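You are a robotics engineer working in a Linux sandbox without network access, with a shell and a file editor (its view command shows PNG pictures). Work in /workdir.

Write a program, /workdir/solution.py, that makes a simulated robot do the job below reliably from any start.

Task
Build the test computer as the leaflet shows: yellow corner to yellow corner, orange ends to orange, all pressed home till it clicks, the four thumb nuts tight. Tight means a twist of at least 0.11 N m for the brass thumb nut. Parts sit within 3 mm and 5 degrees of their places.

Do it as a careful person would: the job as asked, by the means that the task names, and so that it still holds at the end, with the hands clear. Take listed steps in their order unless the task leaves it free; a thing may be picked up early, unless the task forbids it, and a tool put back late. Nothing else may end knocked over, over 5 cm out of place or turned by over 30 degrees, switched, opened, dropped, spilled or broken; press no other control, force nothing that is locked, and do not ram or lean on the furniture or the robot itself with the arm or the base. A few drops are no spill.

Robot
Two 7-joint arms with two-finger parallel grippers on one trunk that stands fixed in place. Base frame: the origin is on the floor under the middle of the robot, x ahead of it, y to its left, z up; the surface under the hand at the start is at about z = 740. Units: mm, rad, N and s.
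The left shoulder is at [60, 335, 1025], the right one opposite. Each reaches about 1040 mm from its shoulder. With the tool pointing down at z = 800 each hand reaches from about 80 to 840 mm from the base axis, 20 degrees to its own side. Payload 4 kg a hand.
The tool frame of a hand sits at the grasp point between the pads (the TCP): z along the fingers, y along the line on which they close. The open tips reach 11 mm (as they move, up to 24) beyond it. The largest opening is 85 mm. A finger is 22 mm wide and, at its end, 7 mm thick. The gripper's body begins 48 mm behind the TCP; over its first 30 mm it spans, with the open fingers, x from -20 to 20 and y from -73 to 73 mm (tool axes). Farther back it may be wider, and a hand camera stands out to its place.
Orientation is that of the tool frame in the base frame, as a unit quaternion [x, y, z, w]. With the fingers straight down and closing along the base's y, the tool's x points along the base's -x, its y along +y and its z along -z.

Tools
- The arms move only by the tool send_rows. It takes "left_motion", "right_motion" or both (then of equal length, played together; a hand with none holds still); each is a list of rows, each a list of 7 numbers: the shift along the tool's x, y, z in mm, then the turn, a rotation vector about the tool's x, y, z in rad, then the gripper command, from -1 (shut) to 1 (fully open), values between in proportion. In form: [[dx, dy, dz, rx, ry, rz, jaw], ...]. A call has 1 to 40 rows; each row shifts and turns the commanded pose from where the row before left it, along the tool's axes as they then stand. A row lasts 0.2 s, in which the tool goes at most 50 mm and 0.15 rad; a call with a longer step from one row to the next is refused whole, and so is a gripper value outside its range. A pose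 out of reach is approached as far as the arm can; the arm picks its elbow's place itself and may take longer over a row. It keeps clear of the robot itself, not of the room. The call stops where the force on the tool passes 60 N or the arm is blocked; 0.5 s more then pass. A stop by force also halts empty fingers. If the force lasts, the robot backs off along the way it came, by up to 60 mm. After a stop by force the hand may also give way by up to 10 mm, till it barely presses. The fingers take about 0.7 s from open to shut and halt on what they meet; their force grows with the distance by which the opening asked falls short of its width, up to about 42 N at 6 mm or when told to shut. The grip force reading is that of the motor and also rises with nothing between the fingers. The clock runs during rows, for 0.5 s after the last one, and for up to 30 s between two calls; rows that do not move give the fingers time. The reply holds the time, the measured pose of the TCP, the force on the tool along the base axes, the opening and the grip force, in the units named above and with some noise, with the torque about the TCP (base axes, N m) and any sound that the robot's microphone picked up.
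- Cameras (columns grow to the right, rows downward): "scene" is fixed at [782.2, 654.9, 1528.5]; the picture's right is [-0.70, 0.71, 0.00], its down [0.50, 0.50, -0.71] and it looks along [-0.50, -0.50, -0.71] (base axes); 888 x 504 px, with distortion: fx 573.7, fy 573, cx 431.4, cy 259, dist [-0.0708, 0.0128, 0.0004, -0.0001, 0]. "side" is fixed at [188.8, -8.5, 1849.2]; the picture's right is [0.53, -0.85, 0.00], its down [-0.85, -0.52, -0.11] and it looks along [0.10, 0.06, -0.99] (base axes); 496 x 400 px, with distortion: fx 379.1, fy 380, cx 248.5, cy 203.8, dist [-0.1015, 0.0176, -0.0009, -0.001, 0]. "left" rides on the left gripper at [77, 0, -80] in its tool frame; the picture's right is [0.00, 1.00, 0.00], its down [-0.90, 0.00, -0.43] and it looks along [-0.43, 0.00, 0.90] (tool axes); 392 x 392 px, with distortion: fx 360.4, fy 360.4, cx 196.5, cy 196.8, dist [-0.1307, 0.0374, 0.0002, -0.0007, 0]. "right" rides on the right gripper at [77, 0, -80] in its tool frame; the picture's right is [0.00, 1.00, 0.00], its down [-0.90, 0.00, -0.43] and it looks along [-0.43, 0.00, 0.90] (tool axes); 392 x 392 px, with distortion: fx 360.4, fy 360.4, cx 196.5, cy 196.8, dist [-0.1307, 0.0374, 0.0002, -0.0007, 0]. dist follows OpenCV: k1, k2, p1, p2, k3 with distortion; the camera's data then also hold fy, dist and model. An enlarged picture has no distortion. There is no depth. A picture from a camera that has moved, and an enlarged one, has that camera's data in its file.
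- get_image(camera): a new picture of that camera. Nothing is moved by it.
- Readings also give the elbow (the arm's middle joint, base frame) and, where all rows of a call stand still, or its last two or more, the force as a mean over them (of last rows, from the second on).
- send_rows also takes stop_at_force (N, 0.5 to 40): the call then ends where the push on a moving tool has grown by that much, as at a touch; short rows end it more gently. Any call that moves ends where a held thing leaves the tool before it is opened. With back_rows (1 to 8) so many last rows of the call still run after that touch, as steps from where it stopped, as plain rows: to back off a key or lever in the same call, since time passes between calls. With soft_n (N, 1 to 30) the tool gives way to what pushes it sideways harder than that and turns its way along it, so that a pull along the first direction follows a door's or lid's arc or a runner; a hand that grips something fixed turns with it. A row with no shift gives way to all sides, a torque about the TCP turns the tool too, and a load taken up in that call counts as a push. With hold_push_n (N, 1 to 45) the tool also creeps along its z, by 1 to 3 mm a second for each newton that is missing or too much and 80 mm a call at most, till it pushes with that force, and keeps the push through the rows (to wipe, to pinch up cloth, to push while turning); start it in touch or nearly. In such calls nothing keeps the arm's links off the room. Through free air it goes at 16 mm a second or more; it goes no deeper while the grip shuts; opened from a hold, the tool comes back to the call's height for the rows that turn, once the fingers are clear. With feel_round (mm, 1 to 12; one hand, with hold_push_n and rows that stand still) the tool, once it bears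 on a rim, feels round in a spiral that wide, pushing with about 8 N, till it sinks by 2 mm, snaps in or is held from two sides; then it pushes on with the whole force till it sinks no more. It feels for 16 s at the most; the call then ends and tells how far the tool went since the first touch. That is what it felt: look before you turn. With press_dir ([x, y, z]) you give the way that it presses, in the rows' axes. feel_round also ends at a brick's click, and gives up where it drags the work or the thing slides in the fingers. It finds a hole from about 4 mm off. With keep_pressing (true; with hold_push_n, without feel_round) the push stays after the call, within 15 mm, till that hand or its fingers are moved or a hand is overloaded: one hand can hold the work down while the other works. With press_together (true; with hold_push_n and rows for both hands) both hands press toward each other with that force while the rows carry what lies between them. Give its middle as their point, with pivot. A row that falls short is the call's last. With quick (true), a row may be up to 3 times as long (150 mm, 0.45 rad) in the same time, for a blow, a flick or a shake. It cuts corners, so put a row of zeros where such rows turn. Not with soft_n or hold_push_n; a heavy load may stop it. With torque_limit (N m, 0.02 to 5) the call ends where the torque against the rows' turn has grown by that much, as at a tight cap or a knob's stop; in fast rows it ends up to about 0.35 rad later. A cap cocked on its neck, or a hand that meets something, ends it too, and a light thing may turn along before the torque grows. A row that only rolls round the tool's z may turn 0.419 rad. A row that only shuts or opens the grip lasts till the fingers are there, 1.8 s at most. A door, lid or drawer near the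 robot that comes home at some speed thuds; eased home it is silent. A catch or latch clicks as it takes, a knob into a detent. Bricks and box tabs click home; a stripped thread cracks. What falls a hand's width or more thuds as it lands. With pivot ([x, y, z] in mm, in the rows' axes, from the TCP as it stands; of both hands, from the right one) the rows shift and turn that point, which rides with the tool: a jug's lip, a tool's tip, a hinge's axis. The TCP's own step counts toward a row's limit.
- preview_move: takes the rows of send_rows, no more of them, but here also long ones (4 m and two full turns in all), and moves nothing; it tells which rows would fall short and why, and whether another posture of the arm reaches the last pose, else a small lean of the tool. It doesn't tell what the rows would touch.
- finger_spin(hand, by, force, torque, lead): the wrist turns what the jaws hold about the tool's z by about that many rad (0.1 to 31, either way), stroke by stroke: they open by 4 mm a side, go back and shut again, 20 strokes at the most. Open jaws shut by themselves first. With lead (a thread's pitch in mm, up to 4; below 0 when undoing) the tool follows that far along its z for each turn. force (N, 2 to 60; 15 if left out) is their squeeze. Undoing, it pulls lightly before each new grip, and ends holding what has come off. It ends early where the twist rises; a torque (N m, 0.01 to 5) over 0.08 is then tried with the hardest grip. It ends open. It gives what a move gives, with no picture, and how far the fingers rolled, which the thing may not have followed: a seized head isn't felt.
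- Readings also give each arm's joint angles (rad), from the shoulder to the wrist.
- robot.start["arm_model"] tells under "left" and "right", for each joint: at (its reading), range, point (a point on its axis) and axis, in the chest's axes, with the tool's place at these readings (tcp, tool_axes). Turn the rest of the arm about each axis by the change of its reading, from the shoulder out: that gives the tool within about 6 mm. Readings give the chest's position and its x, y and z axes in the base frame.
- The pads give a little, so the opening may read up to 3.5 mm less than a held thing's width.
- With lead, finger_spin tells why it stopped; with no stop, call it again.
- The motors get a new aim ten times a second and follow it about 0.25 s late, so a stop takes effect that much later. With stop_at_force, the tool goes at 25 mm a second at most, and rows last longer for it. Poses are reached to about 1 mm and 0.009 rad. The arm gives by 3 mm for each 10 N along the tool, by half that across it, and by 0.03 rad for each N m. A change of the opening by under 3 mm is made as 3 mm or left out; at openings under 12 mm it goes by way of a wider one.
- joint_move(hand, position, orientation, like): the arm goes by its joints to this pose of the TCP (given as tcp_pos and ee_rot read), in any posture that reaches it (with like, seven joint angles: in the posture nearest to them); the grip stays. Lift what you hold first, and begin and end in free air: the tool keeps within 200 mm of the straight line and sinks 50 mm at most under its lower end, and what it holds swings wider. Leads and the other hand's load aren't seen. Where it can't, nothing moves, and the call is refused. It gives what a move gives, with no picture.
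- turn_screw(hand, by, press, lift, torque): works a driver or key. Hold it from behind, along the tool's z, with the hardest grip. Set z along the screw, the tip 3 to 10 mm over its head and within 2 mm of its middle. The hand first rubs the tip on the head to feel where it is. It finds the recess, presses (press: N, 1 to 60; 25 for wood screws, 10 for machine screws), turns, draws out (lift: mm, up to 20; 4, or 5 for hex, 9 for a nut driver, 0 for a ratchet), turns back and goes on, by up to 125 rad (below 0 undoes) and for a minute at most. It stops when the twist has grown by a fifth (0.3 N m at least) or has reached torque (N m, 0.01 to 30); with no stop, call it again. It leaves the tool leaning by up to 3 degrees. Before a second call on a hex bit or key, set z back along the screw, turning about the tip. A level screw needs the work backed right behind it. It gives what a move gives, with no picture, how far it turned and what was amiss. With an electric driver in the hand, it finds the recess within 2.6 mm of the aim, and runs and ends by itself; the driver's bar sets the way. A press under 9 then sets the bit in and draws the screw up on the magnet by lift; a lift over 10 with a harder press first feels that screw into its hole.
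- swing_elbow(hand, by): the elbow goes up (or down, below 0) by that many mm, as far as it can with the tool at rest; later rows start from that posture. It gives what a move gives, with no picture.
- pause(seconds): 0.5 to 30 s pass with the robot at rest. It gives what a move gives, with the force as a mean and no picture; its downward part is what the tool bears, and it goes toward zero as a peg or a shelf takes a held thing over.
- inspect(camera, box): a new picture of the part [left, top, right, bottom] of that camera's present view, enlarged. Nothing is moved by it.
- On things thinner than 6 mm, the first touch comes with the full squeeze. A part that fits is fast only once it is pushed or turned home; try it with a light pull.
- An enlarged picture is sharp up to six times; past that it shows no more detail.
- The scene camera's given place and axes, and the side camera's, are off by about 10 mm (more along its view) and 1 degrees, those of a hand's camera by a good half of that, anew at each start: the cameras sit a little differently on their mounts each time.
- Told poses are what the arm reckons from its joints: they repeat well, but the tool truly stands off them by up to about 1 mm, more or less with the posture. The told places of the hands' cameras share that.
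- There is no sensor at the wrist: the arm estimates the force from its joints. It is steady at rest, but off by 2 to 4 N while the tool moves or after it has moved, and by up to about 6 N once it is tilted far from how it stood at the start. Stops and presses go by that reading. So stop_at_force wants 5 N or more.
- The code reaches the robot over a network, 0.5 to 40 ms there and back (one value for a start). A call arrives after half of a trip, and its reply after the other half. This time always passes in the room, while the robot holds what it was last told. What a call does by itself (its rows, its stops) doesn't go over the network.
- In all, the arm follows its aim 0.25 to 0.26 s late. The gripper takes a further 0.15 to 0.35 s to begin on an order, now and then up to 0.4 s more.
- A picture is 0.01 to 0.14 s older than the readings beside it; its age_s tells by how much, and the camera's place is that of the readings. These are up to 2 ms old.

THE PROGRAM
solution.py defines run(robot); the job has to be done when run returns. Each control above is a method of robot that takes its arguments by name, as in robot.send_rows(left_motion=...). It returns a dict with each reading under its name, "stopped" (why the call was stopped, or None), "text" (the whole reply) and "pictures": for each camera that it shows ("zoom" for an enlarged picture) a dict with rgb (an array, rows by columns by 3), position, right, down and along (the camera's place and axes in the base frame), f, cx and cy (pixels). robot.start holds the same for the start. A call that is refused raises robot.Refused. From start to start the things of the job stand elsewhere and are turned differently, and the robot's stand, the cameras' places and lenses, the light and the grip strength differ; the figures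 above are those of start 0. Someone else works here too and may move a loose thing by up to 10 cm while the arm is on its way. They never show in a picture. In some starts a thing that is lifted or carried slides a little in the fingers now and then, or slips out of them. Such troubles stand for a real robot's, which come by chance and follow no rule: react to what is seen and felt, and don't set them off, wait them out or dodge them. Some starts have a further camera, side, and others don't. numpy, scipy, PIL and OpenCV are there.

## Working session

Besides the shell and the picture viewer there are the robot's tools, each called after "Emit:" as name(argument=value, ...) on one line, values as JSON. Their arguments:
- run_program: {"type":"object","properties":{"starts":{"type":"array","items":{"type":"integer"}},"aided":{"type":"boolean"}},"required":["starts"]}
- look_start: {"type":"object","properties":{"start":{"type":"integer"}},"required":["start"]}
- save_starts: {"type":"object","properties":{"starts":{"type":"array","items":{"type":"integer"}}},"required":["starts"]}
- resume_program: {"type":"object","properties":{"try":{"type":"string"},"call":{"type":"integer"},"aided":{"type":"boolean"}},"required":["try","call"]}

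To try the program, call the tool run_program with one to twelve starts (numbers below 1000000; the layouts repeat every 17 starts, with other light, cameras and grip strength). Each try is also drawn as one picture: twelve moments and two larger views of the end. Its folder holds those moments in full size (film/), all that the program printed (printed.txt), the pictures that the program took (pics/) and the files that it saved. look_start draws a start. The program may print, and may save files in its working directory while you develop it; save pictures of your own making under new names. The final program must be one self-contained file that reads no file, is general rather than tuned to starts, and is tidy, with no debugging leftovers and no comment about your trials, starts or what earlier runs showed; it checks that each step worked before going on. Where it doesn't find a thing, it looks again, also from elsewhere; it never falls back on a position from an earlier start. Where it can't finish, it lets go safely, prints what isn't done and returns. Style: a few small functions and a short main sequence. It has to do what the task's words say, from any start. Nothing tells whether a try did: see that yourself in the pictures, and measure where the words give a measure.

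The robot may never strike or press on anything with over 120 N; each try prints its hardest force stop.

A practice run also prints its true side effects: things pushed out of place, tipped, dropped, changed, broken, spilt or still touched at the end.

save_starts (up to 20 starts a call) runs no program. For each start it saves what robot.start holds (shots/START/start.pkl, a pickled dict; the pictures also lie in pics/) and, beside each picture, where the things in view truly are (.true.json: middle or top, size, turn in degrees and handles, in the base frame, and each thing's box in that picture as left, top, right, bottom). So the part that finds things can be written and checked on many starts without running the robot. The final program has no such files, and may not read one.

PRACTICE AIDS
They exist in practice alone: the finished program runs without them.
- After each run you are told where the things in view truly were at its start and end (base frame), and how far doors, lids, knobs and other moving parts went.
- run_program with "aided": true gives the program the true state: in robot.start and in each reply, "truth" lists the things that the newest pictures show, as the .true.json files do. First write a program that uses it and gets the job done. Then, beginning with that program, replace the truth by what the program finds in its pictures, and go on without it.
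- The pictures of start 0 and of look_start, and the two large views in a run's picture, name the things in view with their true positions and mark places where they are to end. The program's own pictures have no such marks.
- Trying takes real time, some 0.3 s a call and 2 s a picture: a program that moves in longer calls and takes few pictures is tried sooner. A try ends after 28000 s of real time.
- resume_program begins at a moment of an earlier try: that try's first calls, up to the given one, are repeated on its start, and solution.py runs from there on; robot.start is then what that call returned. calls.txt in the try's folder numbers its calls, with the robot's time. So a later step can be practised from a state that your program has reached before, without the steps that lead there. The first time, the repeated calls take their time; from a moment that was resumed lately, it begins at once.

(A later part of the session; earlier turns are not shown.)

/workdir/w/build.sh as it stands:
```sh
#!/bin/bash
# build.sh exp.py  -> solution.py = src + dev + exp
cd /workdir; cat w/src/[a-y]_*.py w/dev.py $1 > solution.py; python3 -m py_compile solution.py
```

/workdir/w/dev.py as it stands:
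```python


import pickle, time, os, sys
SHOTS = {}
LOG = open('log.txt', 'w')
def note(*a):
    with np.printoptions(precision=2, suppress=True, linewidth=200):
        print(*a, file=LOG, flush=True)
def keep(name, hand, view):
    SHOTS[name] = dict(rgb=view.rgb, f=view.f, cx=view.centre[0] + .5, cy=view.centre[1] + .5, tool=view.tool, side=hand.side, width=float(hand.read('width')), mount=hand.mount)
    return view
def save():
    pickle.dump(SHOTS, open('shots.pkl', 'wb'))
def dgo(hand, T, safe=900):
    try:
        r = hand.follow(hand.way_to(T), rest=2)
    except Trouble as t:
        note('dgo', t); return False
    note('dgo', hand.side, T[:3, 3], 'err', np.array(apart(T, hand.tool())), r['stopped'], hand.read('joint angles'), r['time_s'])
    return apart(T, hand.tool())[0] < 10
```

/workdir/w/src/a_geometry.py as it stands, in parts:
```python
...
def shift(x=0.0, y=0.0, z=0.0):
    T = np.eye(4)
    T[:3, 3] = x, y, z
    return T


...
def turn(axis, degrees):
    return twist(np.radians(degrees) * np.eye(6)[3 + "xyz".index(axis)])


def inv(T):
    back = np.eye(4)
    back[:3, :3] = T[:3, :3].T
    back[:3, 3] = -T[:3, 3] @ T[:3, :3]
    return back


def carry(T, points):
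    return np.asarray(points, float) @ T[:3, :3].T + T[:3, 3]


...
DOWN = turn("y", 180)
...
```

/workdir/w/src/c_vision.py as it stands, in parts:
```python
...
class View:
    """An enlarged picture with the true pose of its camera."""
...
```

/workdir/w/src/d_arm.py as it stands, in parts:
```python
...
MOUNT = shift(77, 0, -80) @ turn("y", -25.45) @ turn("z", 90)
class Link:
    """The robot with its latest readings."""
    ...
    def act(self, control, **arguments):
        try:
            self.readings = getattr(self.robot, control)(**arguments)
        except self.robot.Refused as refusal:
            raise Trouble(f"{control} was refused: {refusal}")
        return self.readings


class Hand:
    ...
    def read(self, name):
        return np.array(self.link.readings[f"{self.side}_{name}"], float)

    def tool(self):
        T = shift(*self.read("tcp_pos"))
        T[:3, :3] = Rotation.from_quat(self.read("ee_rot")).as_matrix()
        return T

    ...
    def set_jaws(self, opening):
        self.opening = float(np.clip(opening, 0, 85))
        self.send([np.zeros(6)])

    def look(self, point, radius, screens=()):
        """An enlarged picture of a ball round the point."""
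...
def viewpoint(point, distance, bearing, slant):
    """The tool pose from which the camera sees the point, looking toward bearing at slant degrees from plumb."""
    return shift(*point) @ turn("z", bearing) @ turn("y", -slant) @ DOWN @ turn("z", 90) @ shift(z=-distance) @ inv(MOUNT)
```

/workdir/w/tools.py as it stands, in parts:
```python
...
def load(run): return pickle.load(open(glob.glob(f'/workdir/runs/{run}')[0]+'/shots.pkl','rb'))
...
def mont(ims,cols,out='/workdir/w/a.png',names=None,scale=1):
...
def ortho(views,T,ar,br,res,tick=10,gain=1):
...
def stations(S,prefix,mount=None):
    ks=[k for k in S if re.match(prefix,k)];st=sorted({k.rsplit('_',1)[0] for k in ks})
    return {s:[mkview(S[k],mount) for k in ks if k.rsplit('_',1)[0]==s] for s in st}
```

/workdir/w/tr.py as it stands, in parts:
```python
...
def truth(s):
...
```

```bash
cd /workdir; cat w/t2.py w/t3.py w/e1.py w/tr.py; python3 -c "
import sys; sys.path.insert(0,'w')
from tr import truth
for t in truth(0): print(t)
"
```

```text
exec(open('/workdir/w/tools.py').read())
P=dict(pcb=box(190,210,(-1.6,0)),io=box((-92,21.5),(-105,-81),(0,32)),vrm=box((-78,7.5),(-76,-59),(0,20)),sock=block(-22,-4,50,50,(0,3)),
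 b1=rod(-62,-4,11,(0,9)),b2=rod(18,-4,11,(0,9)),usb=block(-84,21,9.5,17.1,(0,12)),tpm=block(47,-24.7,8.7,17.3,(0,6)),wifi=block(39.5,-62.3,5.5,25,(0,6)),
 h1=rod(47,1,8.6,(0,3.5)),h2=rod(47,29,8.6,(0,3.5)),chip=block(47,15,18,16,(0,3.8)),pcie=block(72,-14.3,7.8,90,(0,11)),beep=block(83,66,7.8,15,(0,6.5)),
 d0=block(-7,53.9,144,6.6,(0,7)),d1=block(-7,63.4,144,6.6,(0,7)),d2=block(-7,72.9,144,6.6,(0,7)),d3=block(-7,82.4,144,6.6,(0,7)),pw=block(-16,97,52,10,(0,12.5)))
K=dict(gold=block(-22,-4,36,36,(3.2,3.2)),blk=block(-22,-4,16,12,(3.2,3.2)),o1=rod(52,-96,4.2,(0,0)),o2=rod(-85,97,4.2,(0,0)),o3=rod(88,97,4.2,(0,0)),o4=rod(-87,-70,4.2,(0,0)))
s=Solid(list(P.values()),list(K.values()),1.0)
G=[];names=[];HE={}
for run in('008_start0','008_start11'):
    S=load(run)
    for k,v in stations(S,'mb[LR]').items():
        T=shift(458,385,766.6);t=time.time()
        c=search(s,[shift(*(d*v[0].pose[:3,2]))@T for d in range(-12,13,2)],v,(10,10,0),0.7,3);t1=time.time()
        best=max((fit(s,c[0],v,1.2,(5,5,5,1,1,1),rounds=12) for c in c),key=lambda r:r[1])
        print(k,untwist(inv(T)@best[0])*[1,1,1,57,57,57],round(best[1],2),round(t1-t,2),round(time.time()-t1,2));G.append([best[0],v]);names.append(run+k)
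s,sd=refine(s,G,fixed=[0],sig=2,reaches=(1,.7,.7,.5,.5,.4,.3,.25,.2,.2))
show(s,sd,list(P)+list(K))
pickle.dump((s.drawn,len(s.pieces),[g[0] for g in G],names),open('w/board.pkl','wb'))
exec(open('/workdir/w/tools.py').read())
dr,npc,Ts,names=pickle.load(open('w/board.pkl','rb'))
S=load('008_start0');st=stations(S,'mbL')
def o(z,x,y,r,res,tick):
    ims=[ortho(v,Ts[names.index('008_start0'+k)]@shift(z=z),(x-r,x+r),(y-r,y+r),res,tick,1.3).astype(float) for k,v in st.items()]
    ims=np.array(ims);ims[(ims.sum(-1)==0)]=np.nan
    return np.nan_to_num(np.nanmedian(ims,0)).astype(np.uint8)
L=[(11.1,-84,21,14),(6.6,47,-25,14),(6,40,-62,14),(6.6,83,66,14),(8,18,-5,14),(4,47,1,14),(11,72,-50,14),(11,72,22,14),(7,-72,70,14),(7,58,70,14),(6,-38,-21,14),(0,-85,95,14),(0,52,-93,14),(0,-85,-68,14),(7,-14,70,14)]
mont([o(z,x,y,r,r*2/340,5)[:340,:340] for z,x,y,r in L],5)
# hand-eye from board poses
for run,side in(('008_start0','L'),('008_start11','L')):
    S=load(run);st=stations(S,'mb'+side)
    def res(x):
        return np.concatenate([untwist(inv(shift(458,385,766.6)@twist(x[6:]))@v[0].pose@twist(x[:6])@inv(v[0].pose)@Ts[names.index(run+k)])*[1,1,1,300,300,300] for k,v in st.items()])
    r=least_squares(res,np.zeros(12));print(r.x*np.tile([1,1,1,57.3,57.3,57.3],2));print(r.fun.reshape(-1,6))
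    np.save(f'w/mount_{run}_{side}.npy',MOUNT@twist(r.x[:6]))
def run(robot):
    link=Link(robot); L,R=Hand(link,'left'),Hand(link,'right')
    note(viewpoint((400,0,750),300,0,0)@MOUNT, viewpoint((400,0,750),300,90,30)@MOUNT)
    for h in (L,R):
        dgo(h, shift(450,420 if h is L else -330,1080)@turn('z',90)@DOWN)
    def station(h,name,c,d,b,s,pts,rad):
        if dgo(h,viewpoint(c,d,b,s)):
            for i,p in enumerate(pts): keep(f'{name}_{b}_{s}_{i}',h,h.look(p,rad))
    def grid(c,dx,dy): return [np.add(c,(a,b,0)) for a in dx for b in dy]
    def fingers(h):
        for w in (85,45,0):
            h.set_jaws(w); link.act('pause',seconds=0.6)
            for s in ((-1,1) if w else (0,)):
                keep(f'fing{h.side}_{w}_{s}',h,h.look(carry(h.tool(),(0,s*(w/2+3),6+(85-w)/8)),22))
        h.set_jaws(85)
    c=(458,385,767)
    station(L,'mbL',c,290,20,0,grid(c,(-62,0,62),(-68,0,68)),42)
    for b,s in ((60,35),(150,30),(240,30),(300,35)):
        station(L,'mbL',c,290,b,s,grid(c,(-48,48),(-53,53)),62)
    c=(458,130,760)
    for b,s in ((300,30),(200,0),(100,35),(20,30)):
        station(L,'plL',c,330,b,s,grid(c,(-55,55),(-60,60)),72)
    dgo(L, shift(450,130,1000)@turn('z',90)@DOWN); fingers(L)
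    dgo(L, shift(450,480,1080)@turn('z',90)@DOWN)
    c=(458,385,767)
    for b,s in ((90,45),(70,35),(120,40)):
        station(R,'mbR',c,330,b,s,grid(c,(-48,48),(-53,53)),62)
    c=(458,130,760)
    for b,s in ((90,20),(200,0),(300,20)):
        station(R,'plR',c,330,b,s,grid(c,(-55,55),(-60,60)),72)
    dgo(R, shift(450,100,1000)@turn('z',270)@DOWN); fingers(R)
    save()
import json,glob,sys
def truth(s):
    th={}
    for c in ['scene','side','left','right']:
        try: d=json.load(open(f'/workdir/shots/{s}/pics/000_{c}.true.json'))
        except: continue
        for t in d['things']:
            th[(t['name'],tuple(t['centre']))]=t
    return [th[k] for k in sorted(th)]
{'name': 'beeper module', 'centre': [338.0, -299.0, 757.0], 'size': [12.0, 12.0, 24.0], 'yaw': 58.0, 'tilt': 90, 'foot_top_z': [750.0, 764.0], 'box': [40, -3, 57, 23]}
{'name': 'boot stick', 'centre': [270.0, -255.0, 778.0], 'size': [17.0, 8.0, 47.0], 'yaw': -90.0, 'tilt': 0, 'foot_top_z': [755.0, 802.0]}
{'name': 'brass thumb nut', 'centre': [254.0, 494.0, 758.0], 'size': [16.0, 16.0, 14.0], 'yaw': 117.0, 'tilt': 0, 'foot_top_z': [751.0, 765.0]}
{'name': 'brass thumb nut', 'centre': [263.0, 126.0, 758.0], 'size': [16.0, 16.0, 14.0], 'yaw': 103.0, 'tilt': 0, 'foot_top_z': [751.0, 765.0]}
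{'name': 'brass thumb nut', 'centre': [313.0, 381.0, 758.0], 'size': [16.0, 16.0, 14.0], 'yaw': -80.0, 'tilt': 0, 'foot_top_z': [751.0, 765.0]}
{'name': 'brass thumb nut', 'centre': [396.0, 513.0, 758.0], 'size': [16.0, 16.0, 14.0], 'yaw': -24.0, 'tilt': 0, 'foot_top_z': [751.0, 765.0]}
{'name': 'chipset heat sink', 'centre': [290.0, -301.0, 757.0], 'size': [36.0, 26.0, 18.0], 'yaw': -140.0, 'tilt': 15, 'foot_top_z': [743.0, 771.0]}
{'name': 'cooler fan', 'centre': [596.0, -191.0, 781.0], 'size': [25.0, 80.0, 83.0], 'yaw': 178.0, 'tilt': 0, 'foot_top_z': [740.0, 823.0], 'box': [121, 232, 193, 270]}
{'name': 'green mainboard', 'centre': [458.0, 385.0, 782.0], 'size': [210.0, 190.0, 34.0], 'yaw': -90.0, 'tilt': 0, 'foot_top_z': [765.0, 799.0]}
{'name': 'processor', 'centre': [340.0, -90.0, 767.0], 'size': [40.0, 40.0, 5.0], 'yaw': -90.0, 'tilt': 0, 'foot_top_z': [765.0, 770.0], 'box': [232, -7, 276, 31]}
{'name': 'security module', 'centre': [270.0, -145.0, 769.0], 'size': [16.0, 6.0, 28.0], 'yaw': -90.0, 'tilt': 0, 'foot_top_z': [755.0, 783.0]}
{'name': 'socket frame', 'centre': [336.0, -172.0, 764.0], 'size': [57.0, 57.0, 7.0], 'yaw': -90.0, 'tilt': 0, 'foot_top_z': [761.0, 768.0], 'box': [139, -7, 199, 36]}
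{'name': 'tower cooler', 'centre': [453.0, -95.0, 808.0], 'size': [69.0, 92.0, 110.0], 'yaw': -90.0, 'tilt': 0, 'foot_top_z': [753.0, 863.0], 'box': [212, 78, 291, 193]}
{'name': 'white memory module', 'centre': [443.0, -284.0, 769.0], 'size': [6.0, 133.0, 35.0], 'yaw': -90.0, 'tilt': 3, 'foot_top_z': [751.0, 787.0], 'box': [49, 49, 85, 177]}
{'name': 'white memory module', 'centre': [443.0, -236.0, 769.0], 'size': [6.0, 133.0, 35.0], 'yaw': -90.0, 'tilt': 3, 'foot_top_z': [751.0, 787.0], 'box': [97, 48, 125, 177]}
{'name': 'wireless module', 'centre': [249.0, 22.0, 755.0], 'size': [30.0, 9.0, 33.0], 'yaw': -122.0, 'tilt': 90, 'foot_top_z': [751.0, 760.0]}
```

View /workdir/start0/pics/000_scene.png

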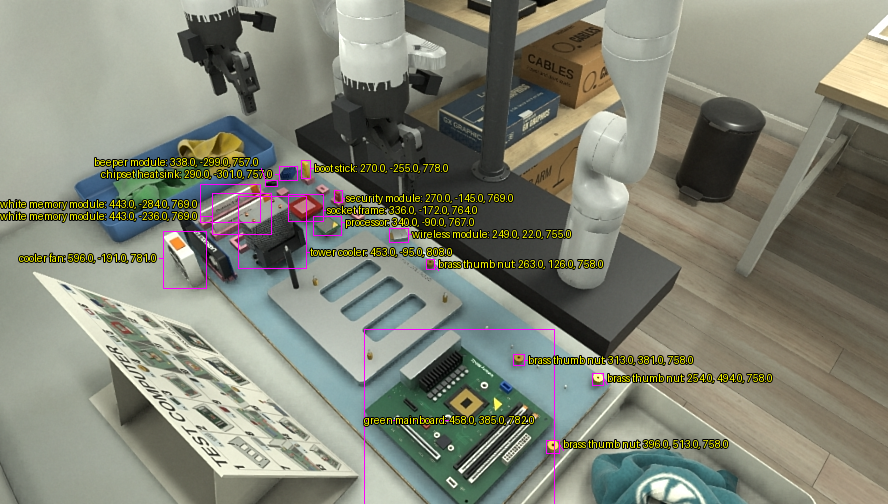

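```bash
cd /workdir; cat > w/t4.py <<'E'
exec(open('/workdir/w/tools.py').read())
S=load('008_start0');M=np.load('w/mount_008_start0_L.npy')
ks=[k for k in S if k.startswith('plL')]
mont([S[k]['rgb'] for k in ks],4,names=ks)
ks=[k for k in S if k.startswith('fing')]
mont([S[k]['rgb'] for k in ks],5,names=ks,out='/workdir/w/b.png')
E
python3 w/t4.py
```

```text
(no output)
```

View /workdir/w/a.png

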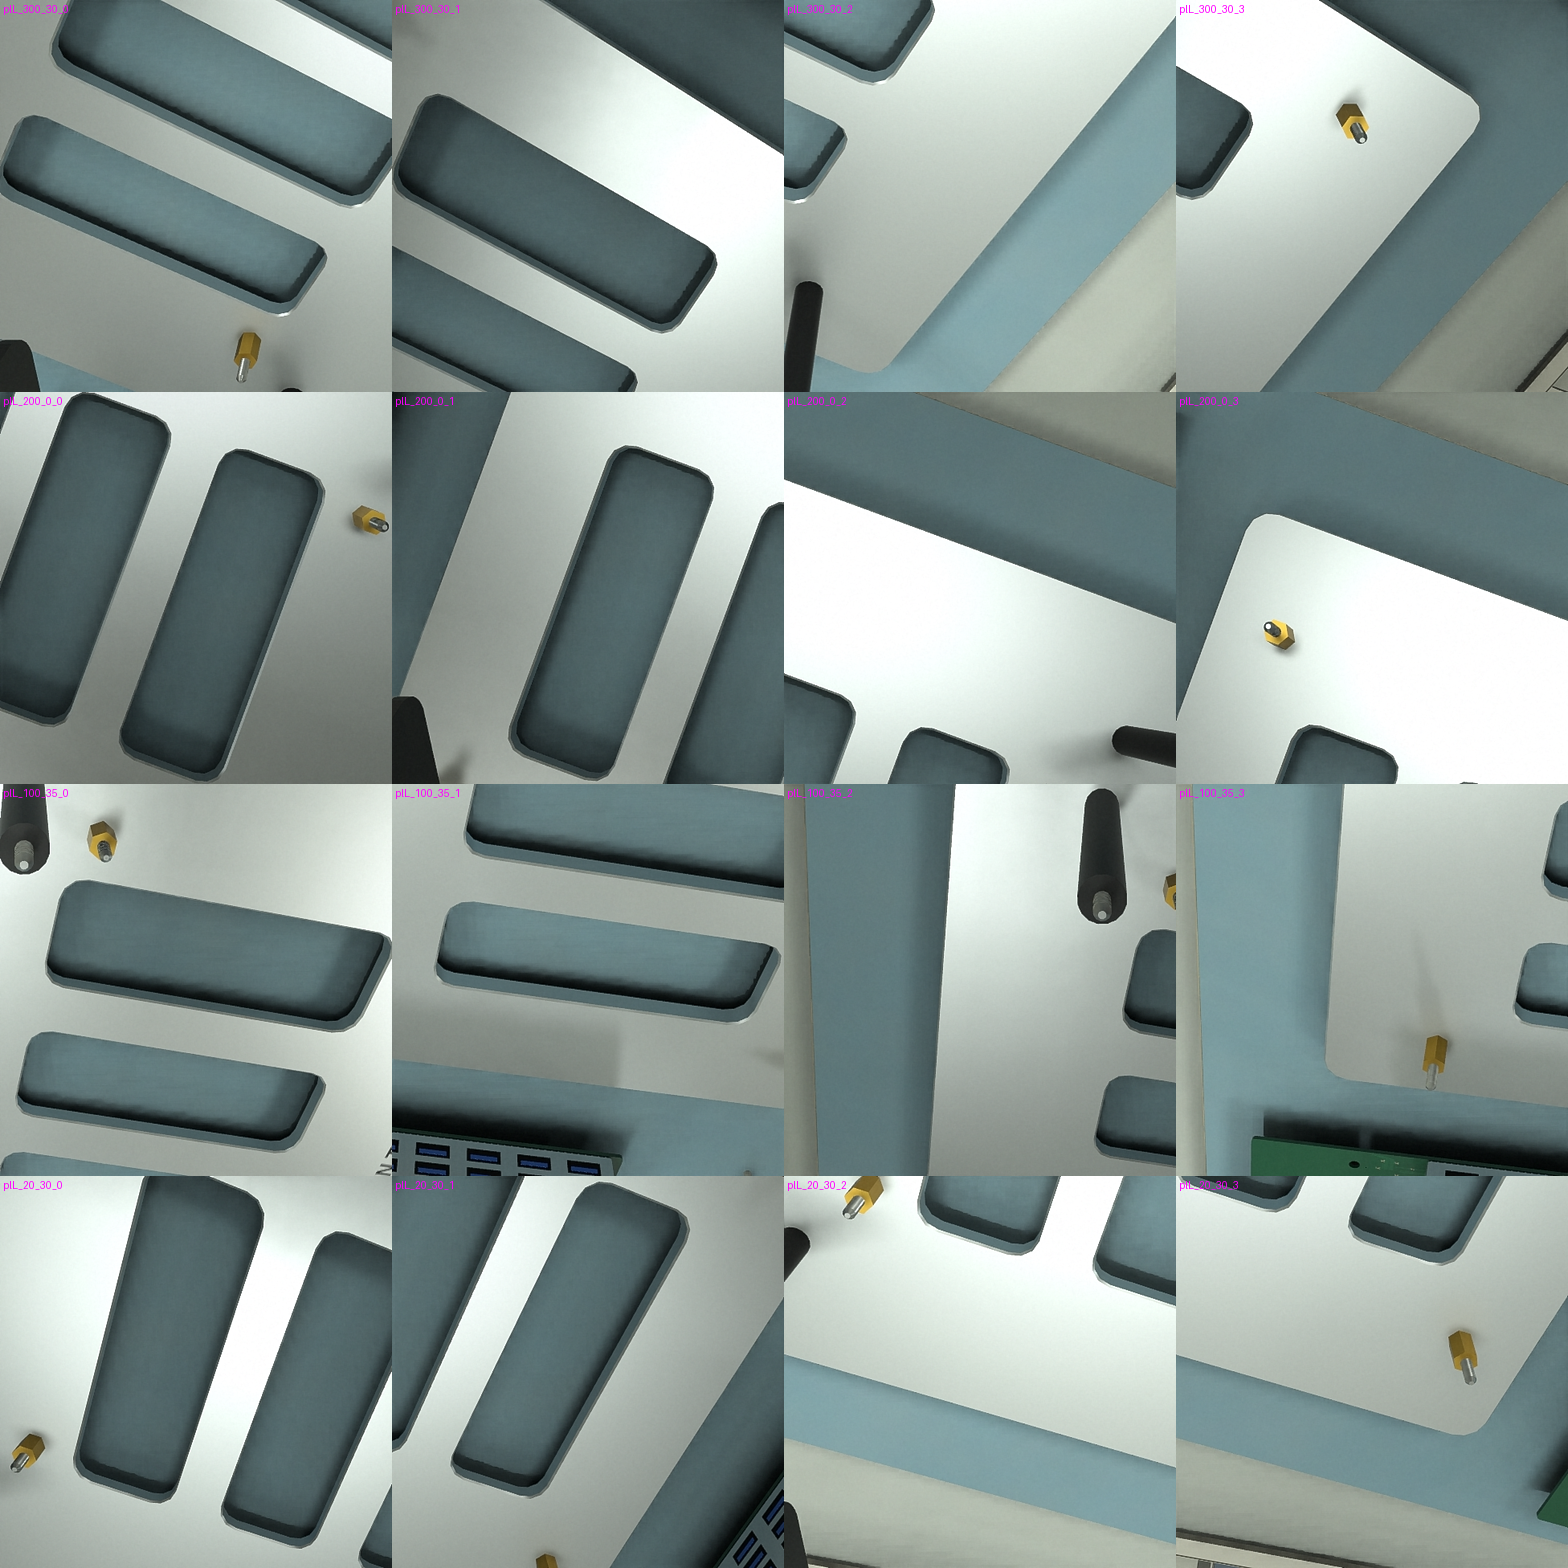

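View /workdir/w/b.png

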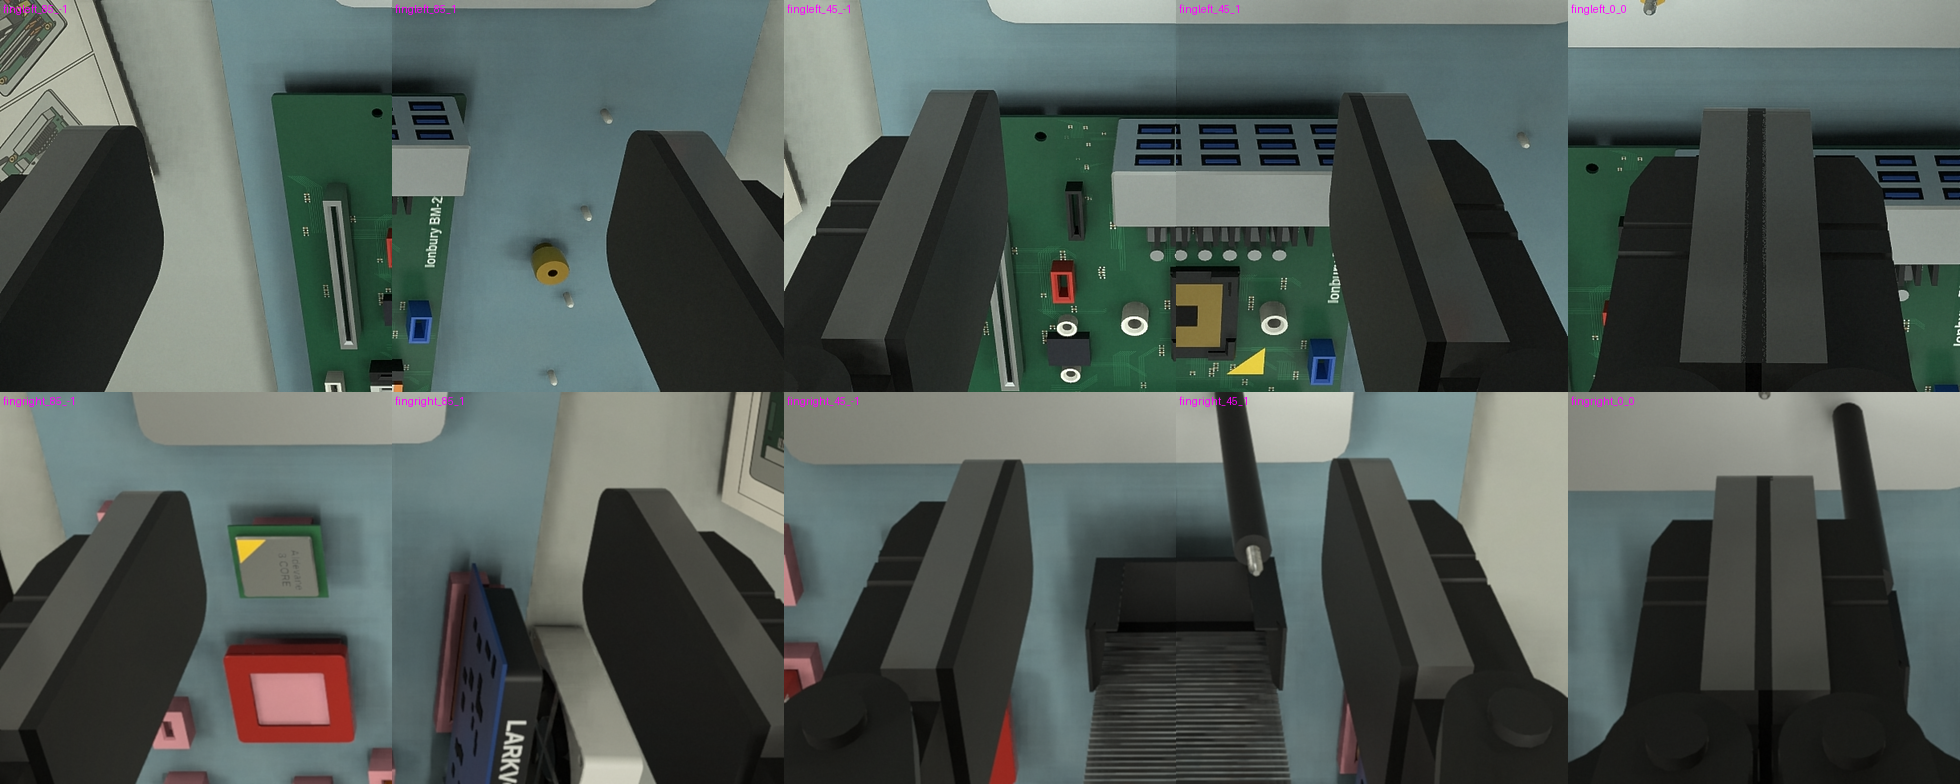

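```bash
cd /workdir; cat > w/t4.py <<'E'
exec(open('/workdir/w/tools.py').read())
S=load('008_start0');M=np.load('w/mount_008_start0_L.npy')
st=stations(S,'plL',M)
mont([ortho(v,shift(458,130,757),(-140,140),(-140,140),.36,20) for v in st.values()],2)
E
python3 w/t4.py
```

```text
(no output)
```

View /workdir/w/a.png

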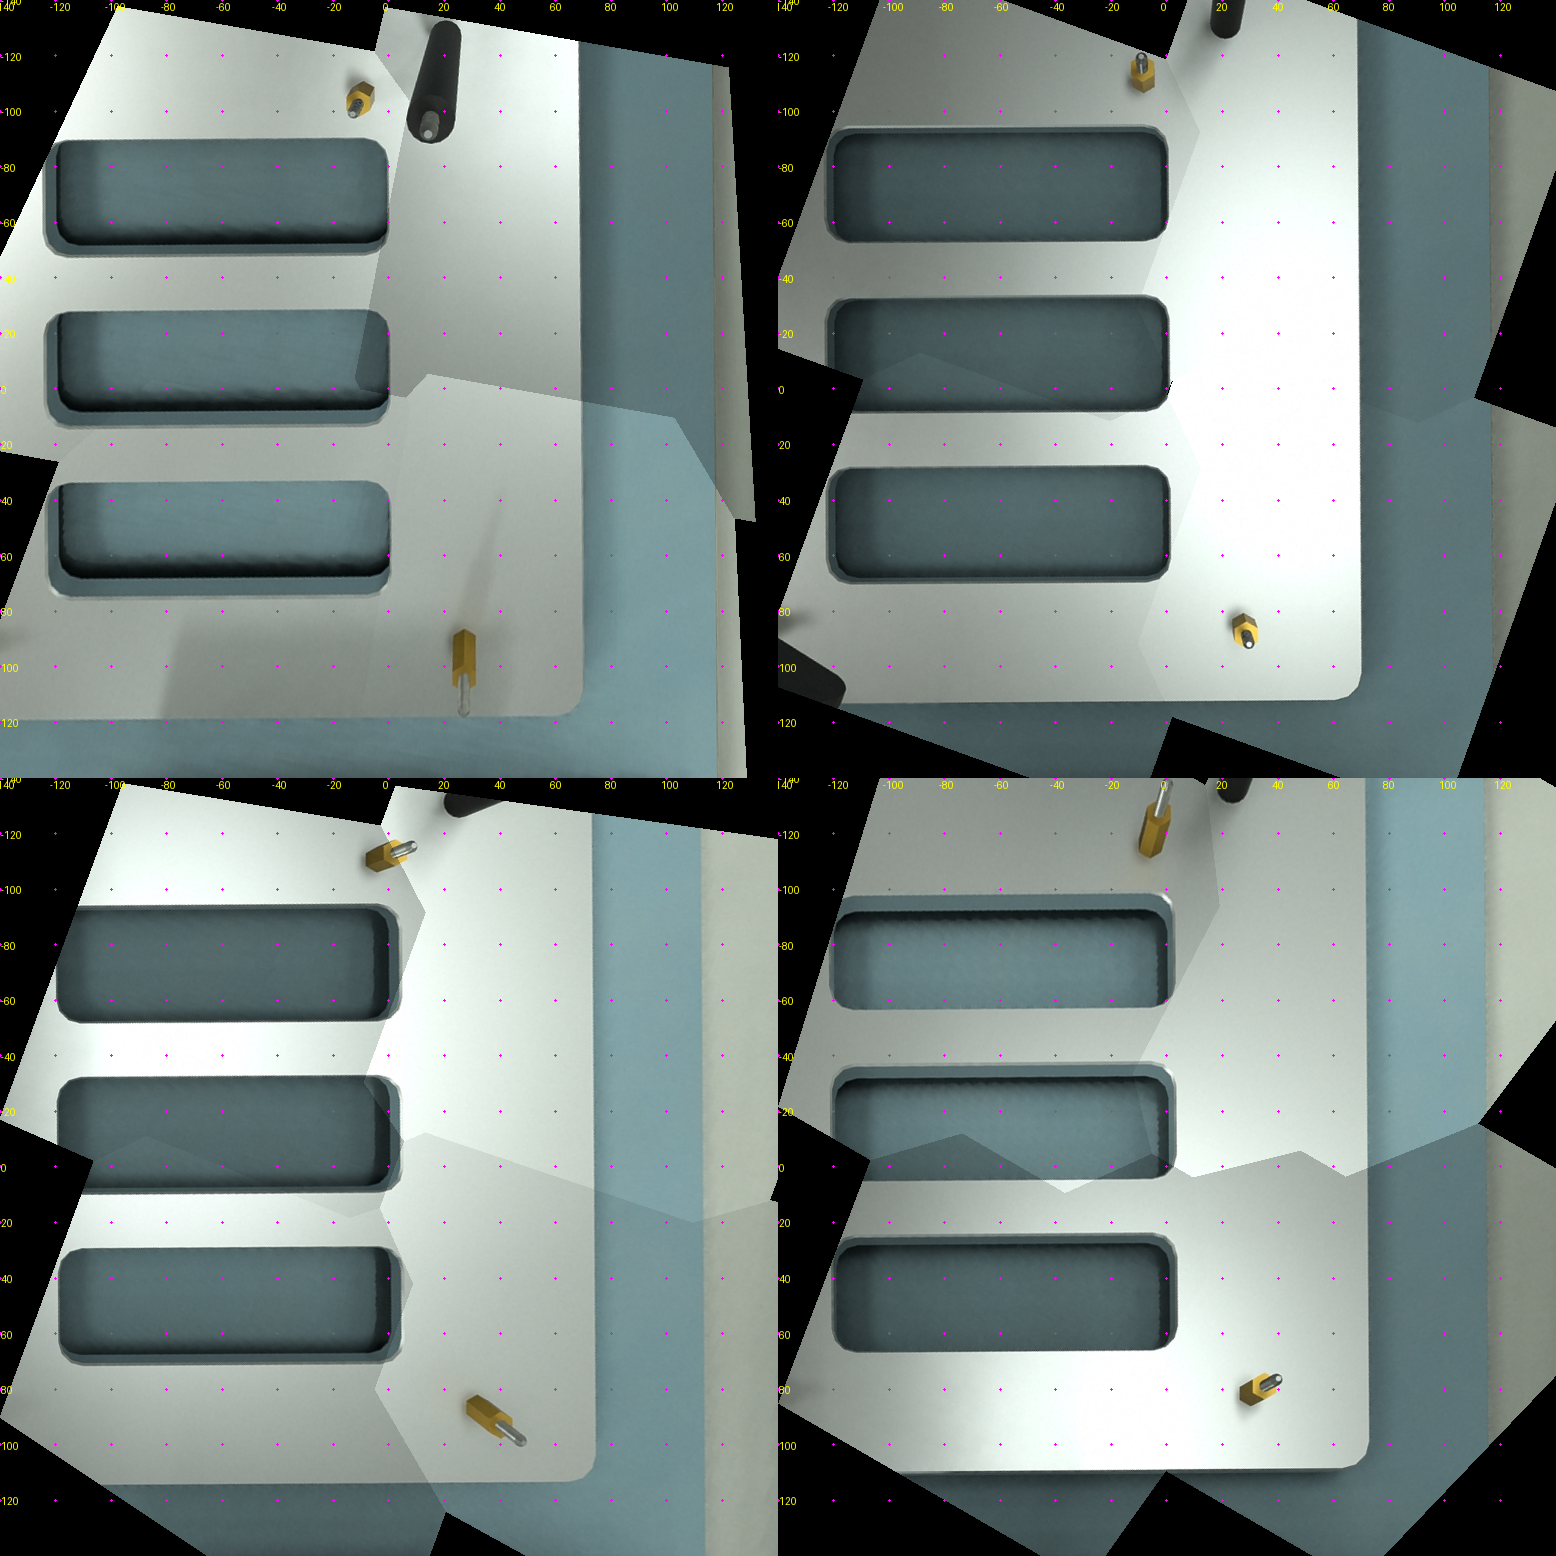

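```bash
cd /workdir; cat > w/t4.py <<'E'
exec(open('/workdir/w/tools.py').read())
def tipz(w): return 11+np.sqrt(57.49**2-(w/2-5.6)**2)-44
ims=[]
for run in('008_start0','008_start11'):
    S=load(run);M=np.load(f'w/mount_{run}_L.npy')
    for k in ['fingleft_85_-1','fingleft_85_1','fingleft_45_-1','fingleft_45_1','fingleft_0_0']:
        p=S[k];v=View(p,M);w=p['width'];s=int(k.split('_')[2]) or 1;print(k,w,tipz(w))
        # near side face: cols = y(outward), rows = z
        T=np.eye(4);T[:3,0]=(0,s,0);T[:3,1]=(0,0,1);T[:3,2]=(s,0,0);T[:3,3]=(11,s*w/2,tipz(w))
        a=ortho([v],T,(-9,16),(-44,6),.08,5,2)
        T=np.eye(4);T[:3,0]=(1,0,0);T[:3,1]=(0,0,1);T[:3,2]=(0,-1,0);T[:3,3]=(0,s*w/2,tipz(w))
        b=ortho([v],T,(-15,15),(-44,6),.08,5,2)
        ims.append(np.hstack([a,b]))
mont([ims[i] for i in (0,1,3,5,6,8)],3)
mont([ims[i][:,:312] for i in range(10)],5,out='/workdir/w/b.png')
E
python3 w/t4.py
```

```text
fingleft_85_-1 85.2 11.001137485296901
fingleft_85_1 85.2 11.001137485296901
fingleft_45_-1 45.2 21.919032220169356
fingleft_45_1 45.2 21.919032220169356
fingleft_0_0 0.0 24.216606855003207
fingleft_85_-1 85.1 11.04313340351706
fingleft_85_1 85.1 11.04313340351706
fingleft_45_-1 45.1 21.93448461576753
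fingleft_45_1 45.1 21.93448461576753
fingleft_0_0 0.0 24.216606855003207
```

View /workdir/w/a.png

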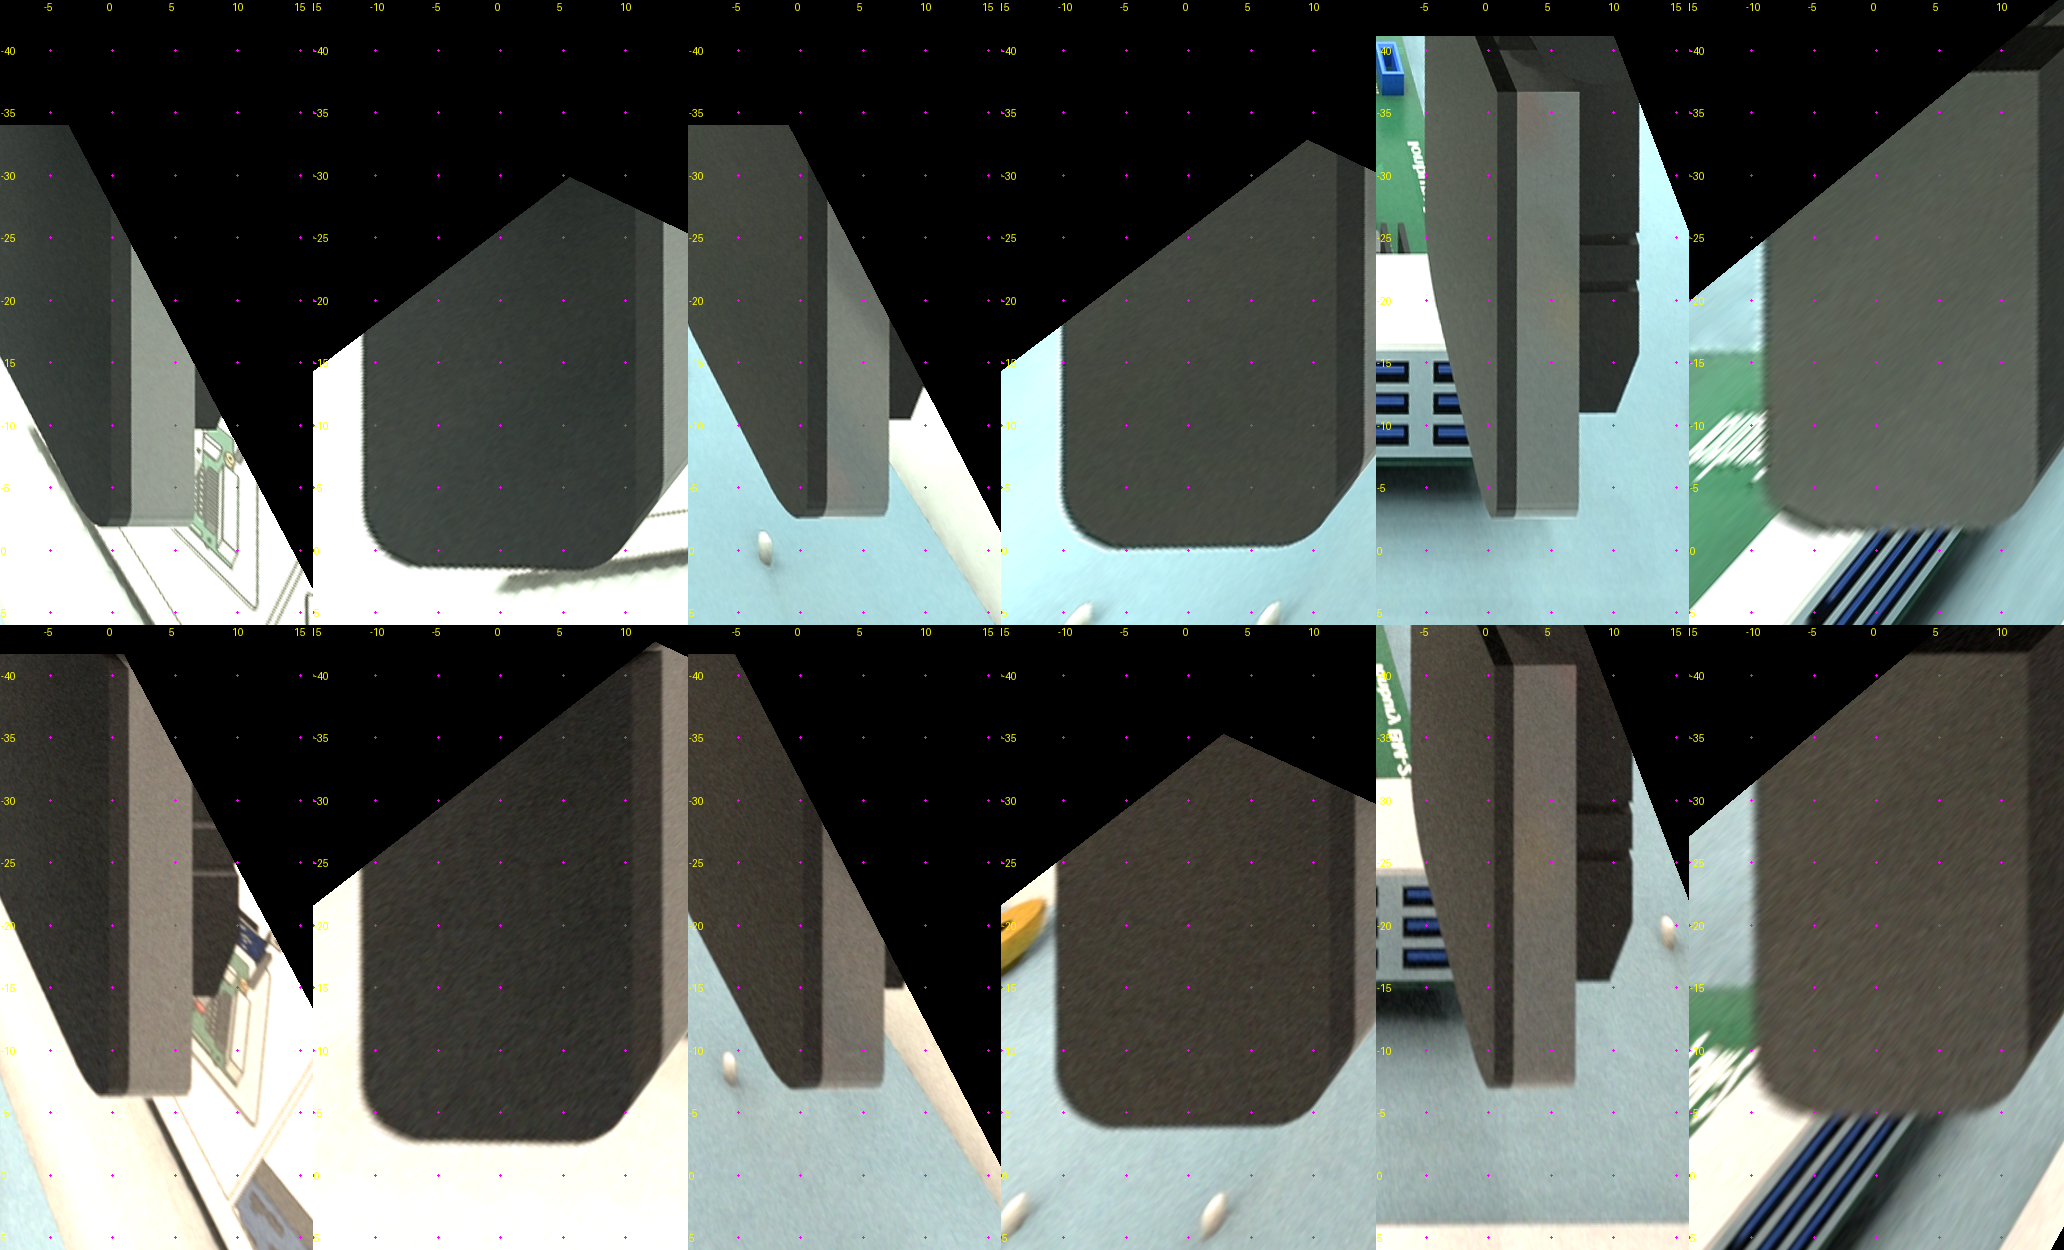

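```bash
cd /workdir; cat >> w/dev.py <<'E'
START = int(os.getcwd().split('start')[-1].split('_')[0]) if 'start' in os.getcwd() else 0
LAYOUT = START % 17
OFFSET = np.array({0:(0,0),3:(0,0),11:(0,0),4:(0,-150),5:(0,-150),6:(0,-150),15:(0,-150),16:(0,-200),9:(150,-350),12:(150,-450)}.get(LAYOUT,(0,-100))+(0,))
sys.path.insert(0,'/workdir/w')
E
cat > w/e2.py <<'E'
def run(robot):
    from tr import truth
    link=Link(robot); L,R=Hand(link,'left'),Hand(link,'right')
    def station(h,name,c,d,b,s,pts,rad):
        if dgo(h,viewpoint(c,d,b,s)):
            for i,p in enumerate(pts): keep(f'{name}_{b}_{s}_{i}',h,h.look(p,rad))
    def grid(c,dx,dy): return [np.add(c,(a,b,0)) for a in dx for b in dy]
    def fingers(h):
        for w in (85,60,30):
            h.set_jaws(w); link.act('pause',seconds=0.6)
            for s in (-1,1):
                keep(f'fing{h.side}_{w}_{s}',h,h.look(carry(h.tool(),(4,s*(w/2+3),-6+(85-w)/8)),26))
        h.set_jaws(85)
    fingers(L); fingers(R)
    for h in (L,R):
        dgo(h, shift(450,480 if h is L else -330,1080)@turn('z',90)@DOWN)
    if LAYOUT==16:
        c=np.array((458,385,767))+OFFSET
        for h in (L,R):
            for b,s in ((20,0),(60,50),(120,0),(150,25),(240,0),(290,50),(320,25)):
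                station(h,'mb'+h.side[0].upper(),c,300,b,s,grid(c,(-48,48),(-53,53)),62)
            c2=np.array((399,118,763))+OFFSET
            for b,s in ((290,40),(200,0),(80,40),(20,30)):
                station(h,'pl'+h.side[0].upper(),c2,350,b,s,grid(c2,(-65,65),(-65,65))+[c2+(80,-119,50),c2+(52,-97,10)],80)
            dgo(h, shift(450,480 if h is L else -330,1080)@turn('z',90)@DOWN)
    else:
        T={}
        for t in truth(LAYOUT):
            if 'nut' in t['name'] or 'board' in t['name']: continue
            T[t['name'].replace(' ','')+('B' if t['name'].replace(' ','') in T else '')]=(np.array(t['centre']),np.linalg.norm(t['size'])/2+6)
        T['videocard']=(np.array((555,-181,790))+OFFSET,100)
        T['videocardA']=(np.array((555,-236,790))+OFFSET,55);T['videocardB']=(np.array((555,-126,790))+OFFSET,55)
        T['memA']=(np.array((403,-236,770))+OFFSET,36);T['memB']=(np.array((483,-236,770))+OFFSET,36)
        for c in ((310,-170,760),(490,-180,780)):
            c=np.array(c)+OFFSET
            for b,s in ((20,0),(15,48),(60,48),(110,48),(160,35),(205,35),(255,48),(300,48),(345,48)):
                if c[0]>400 and 150<b<210: s=15
                if b in(60,110) and OFFSET[1]<0: s=35
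                if dgo(R,viewpoint(c,330,b,s)):
                    for n,(p,r) in T.items():
                        q=carry(inv(R.tool()@MOUNT),p)
                        if (p[0]<400)==(c[0]<400) and np.abs(q[:2]/q[2]).max()<.55: keep(f'{n}_{b}_{s}_0',R,R.look(p,r+6))
    save()
E
w/build.sh w/e2.py
```

```text
(no output)
```

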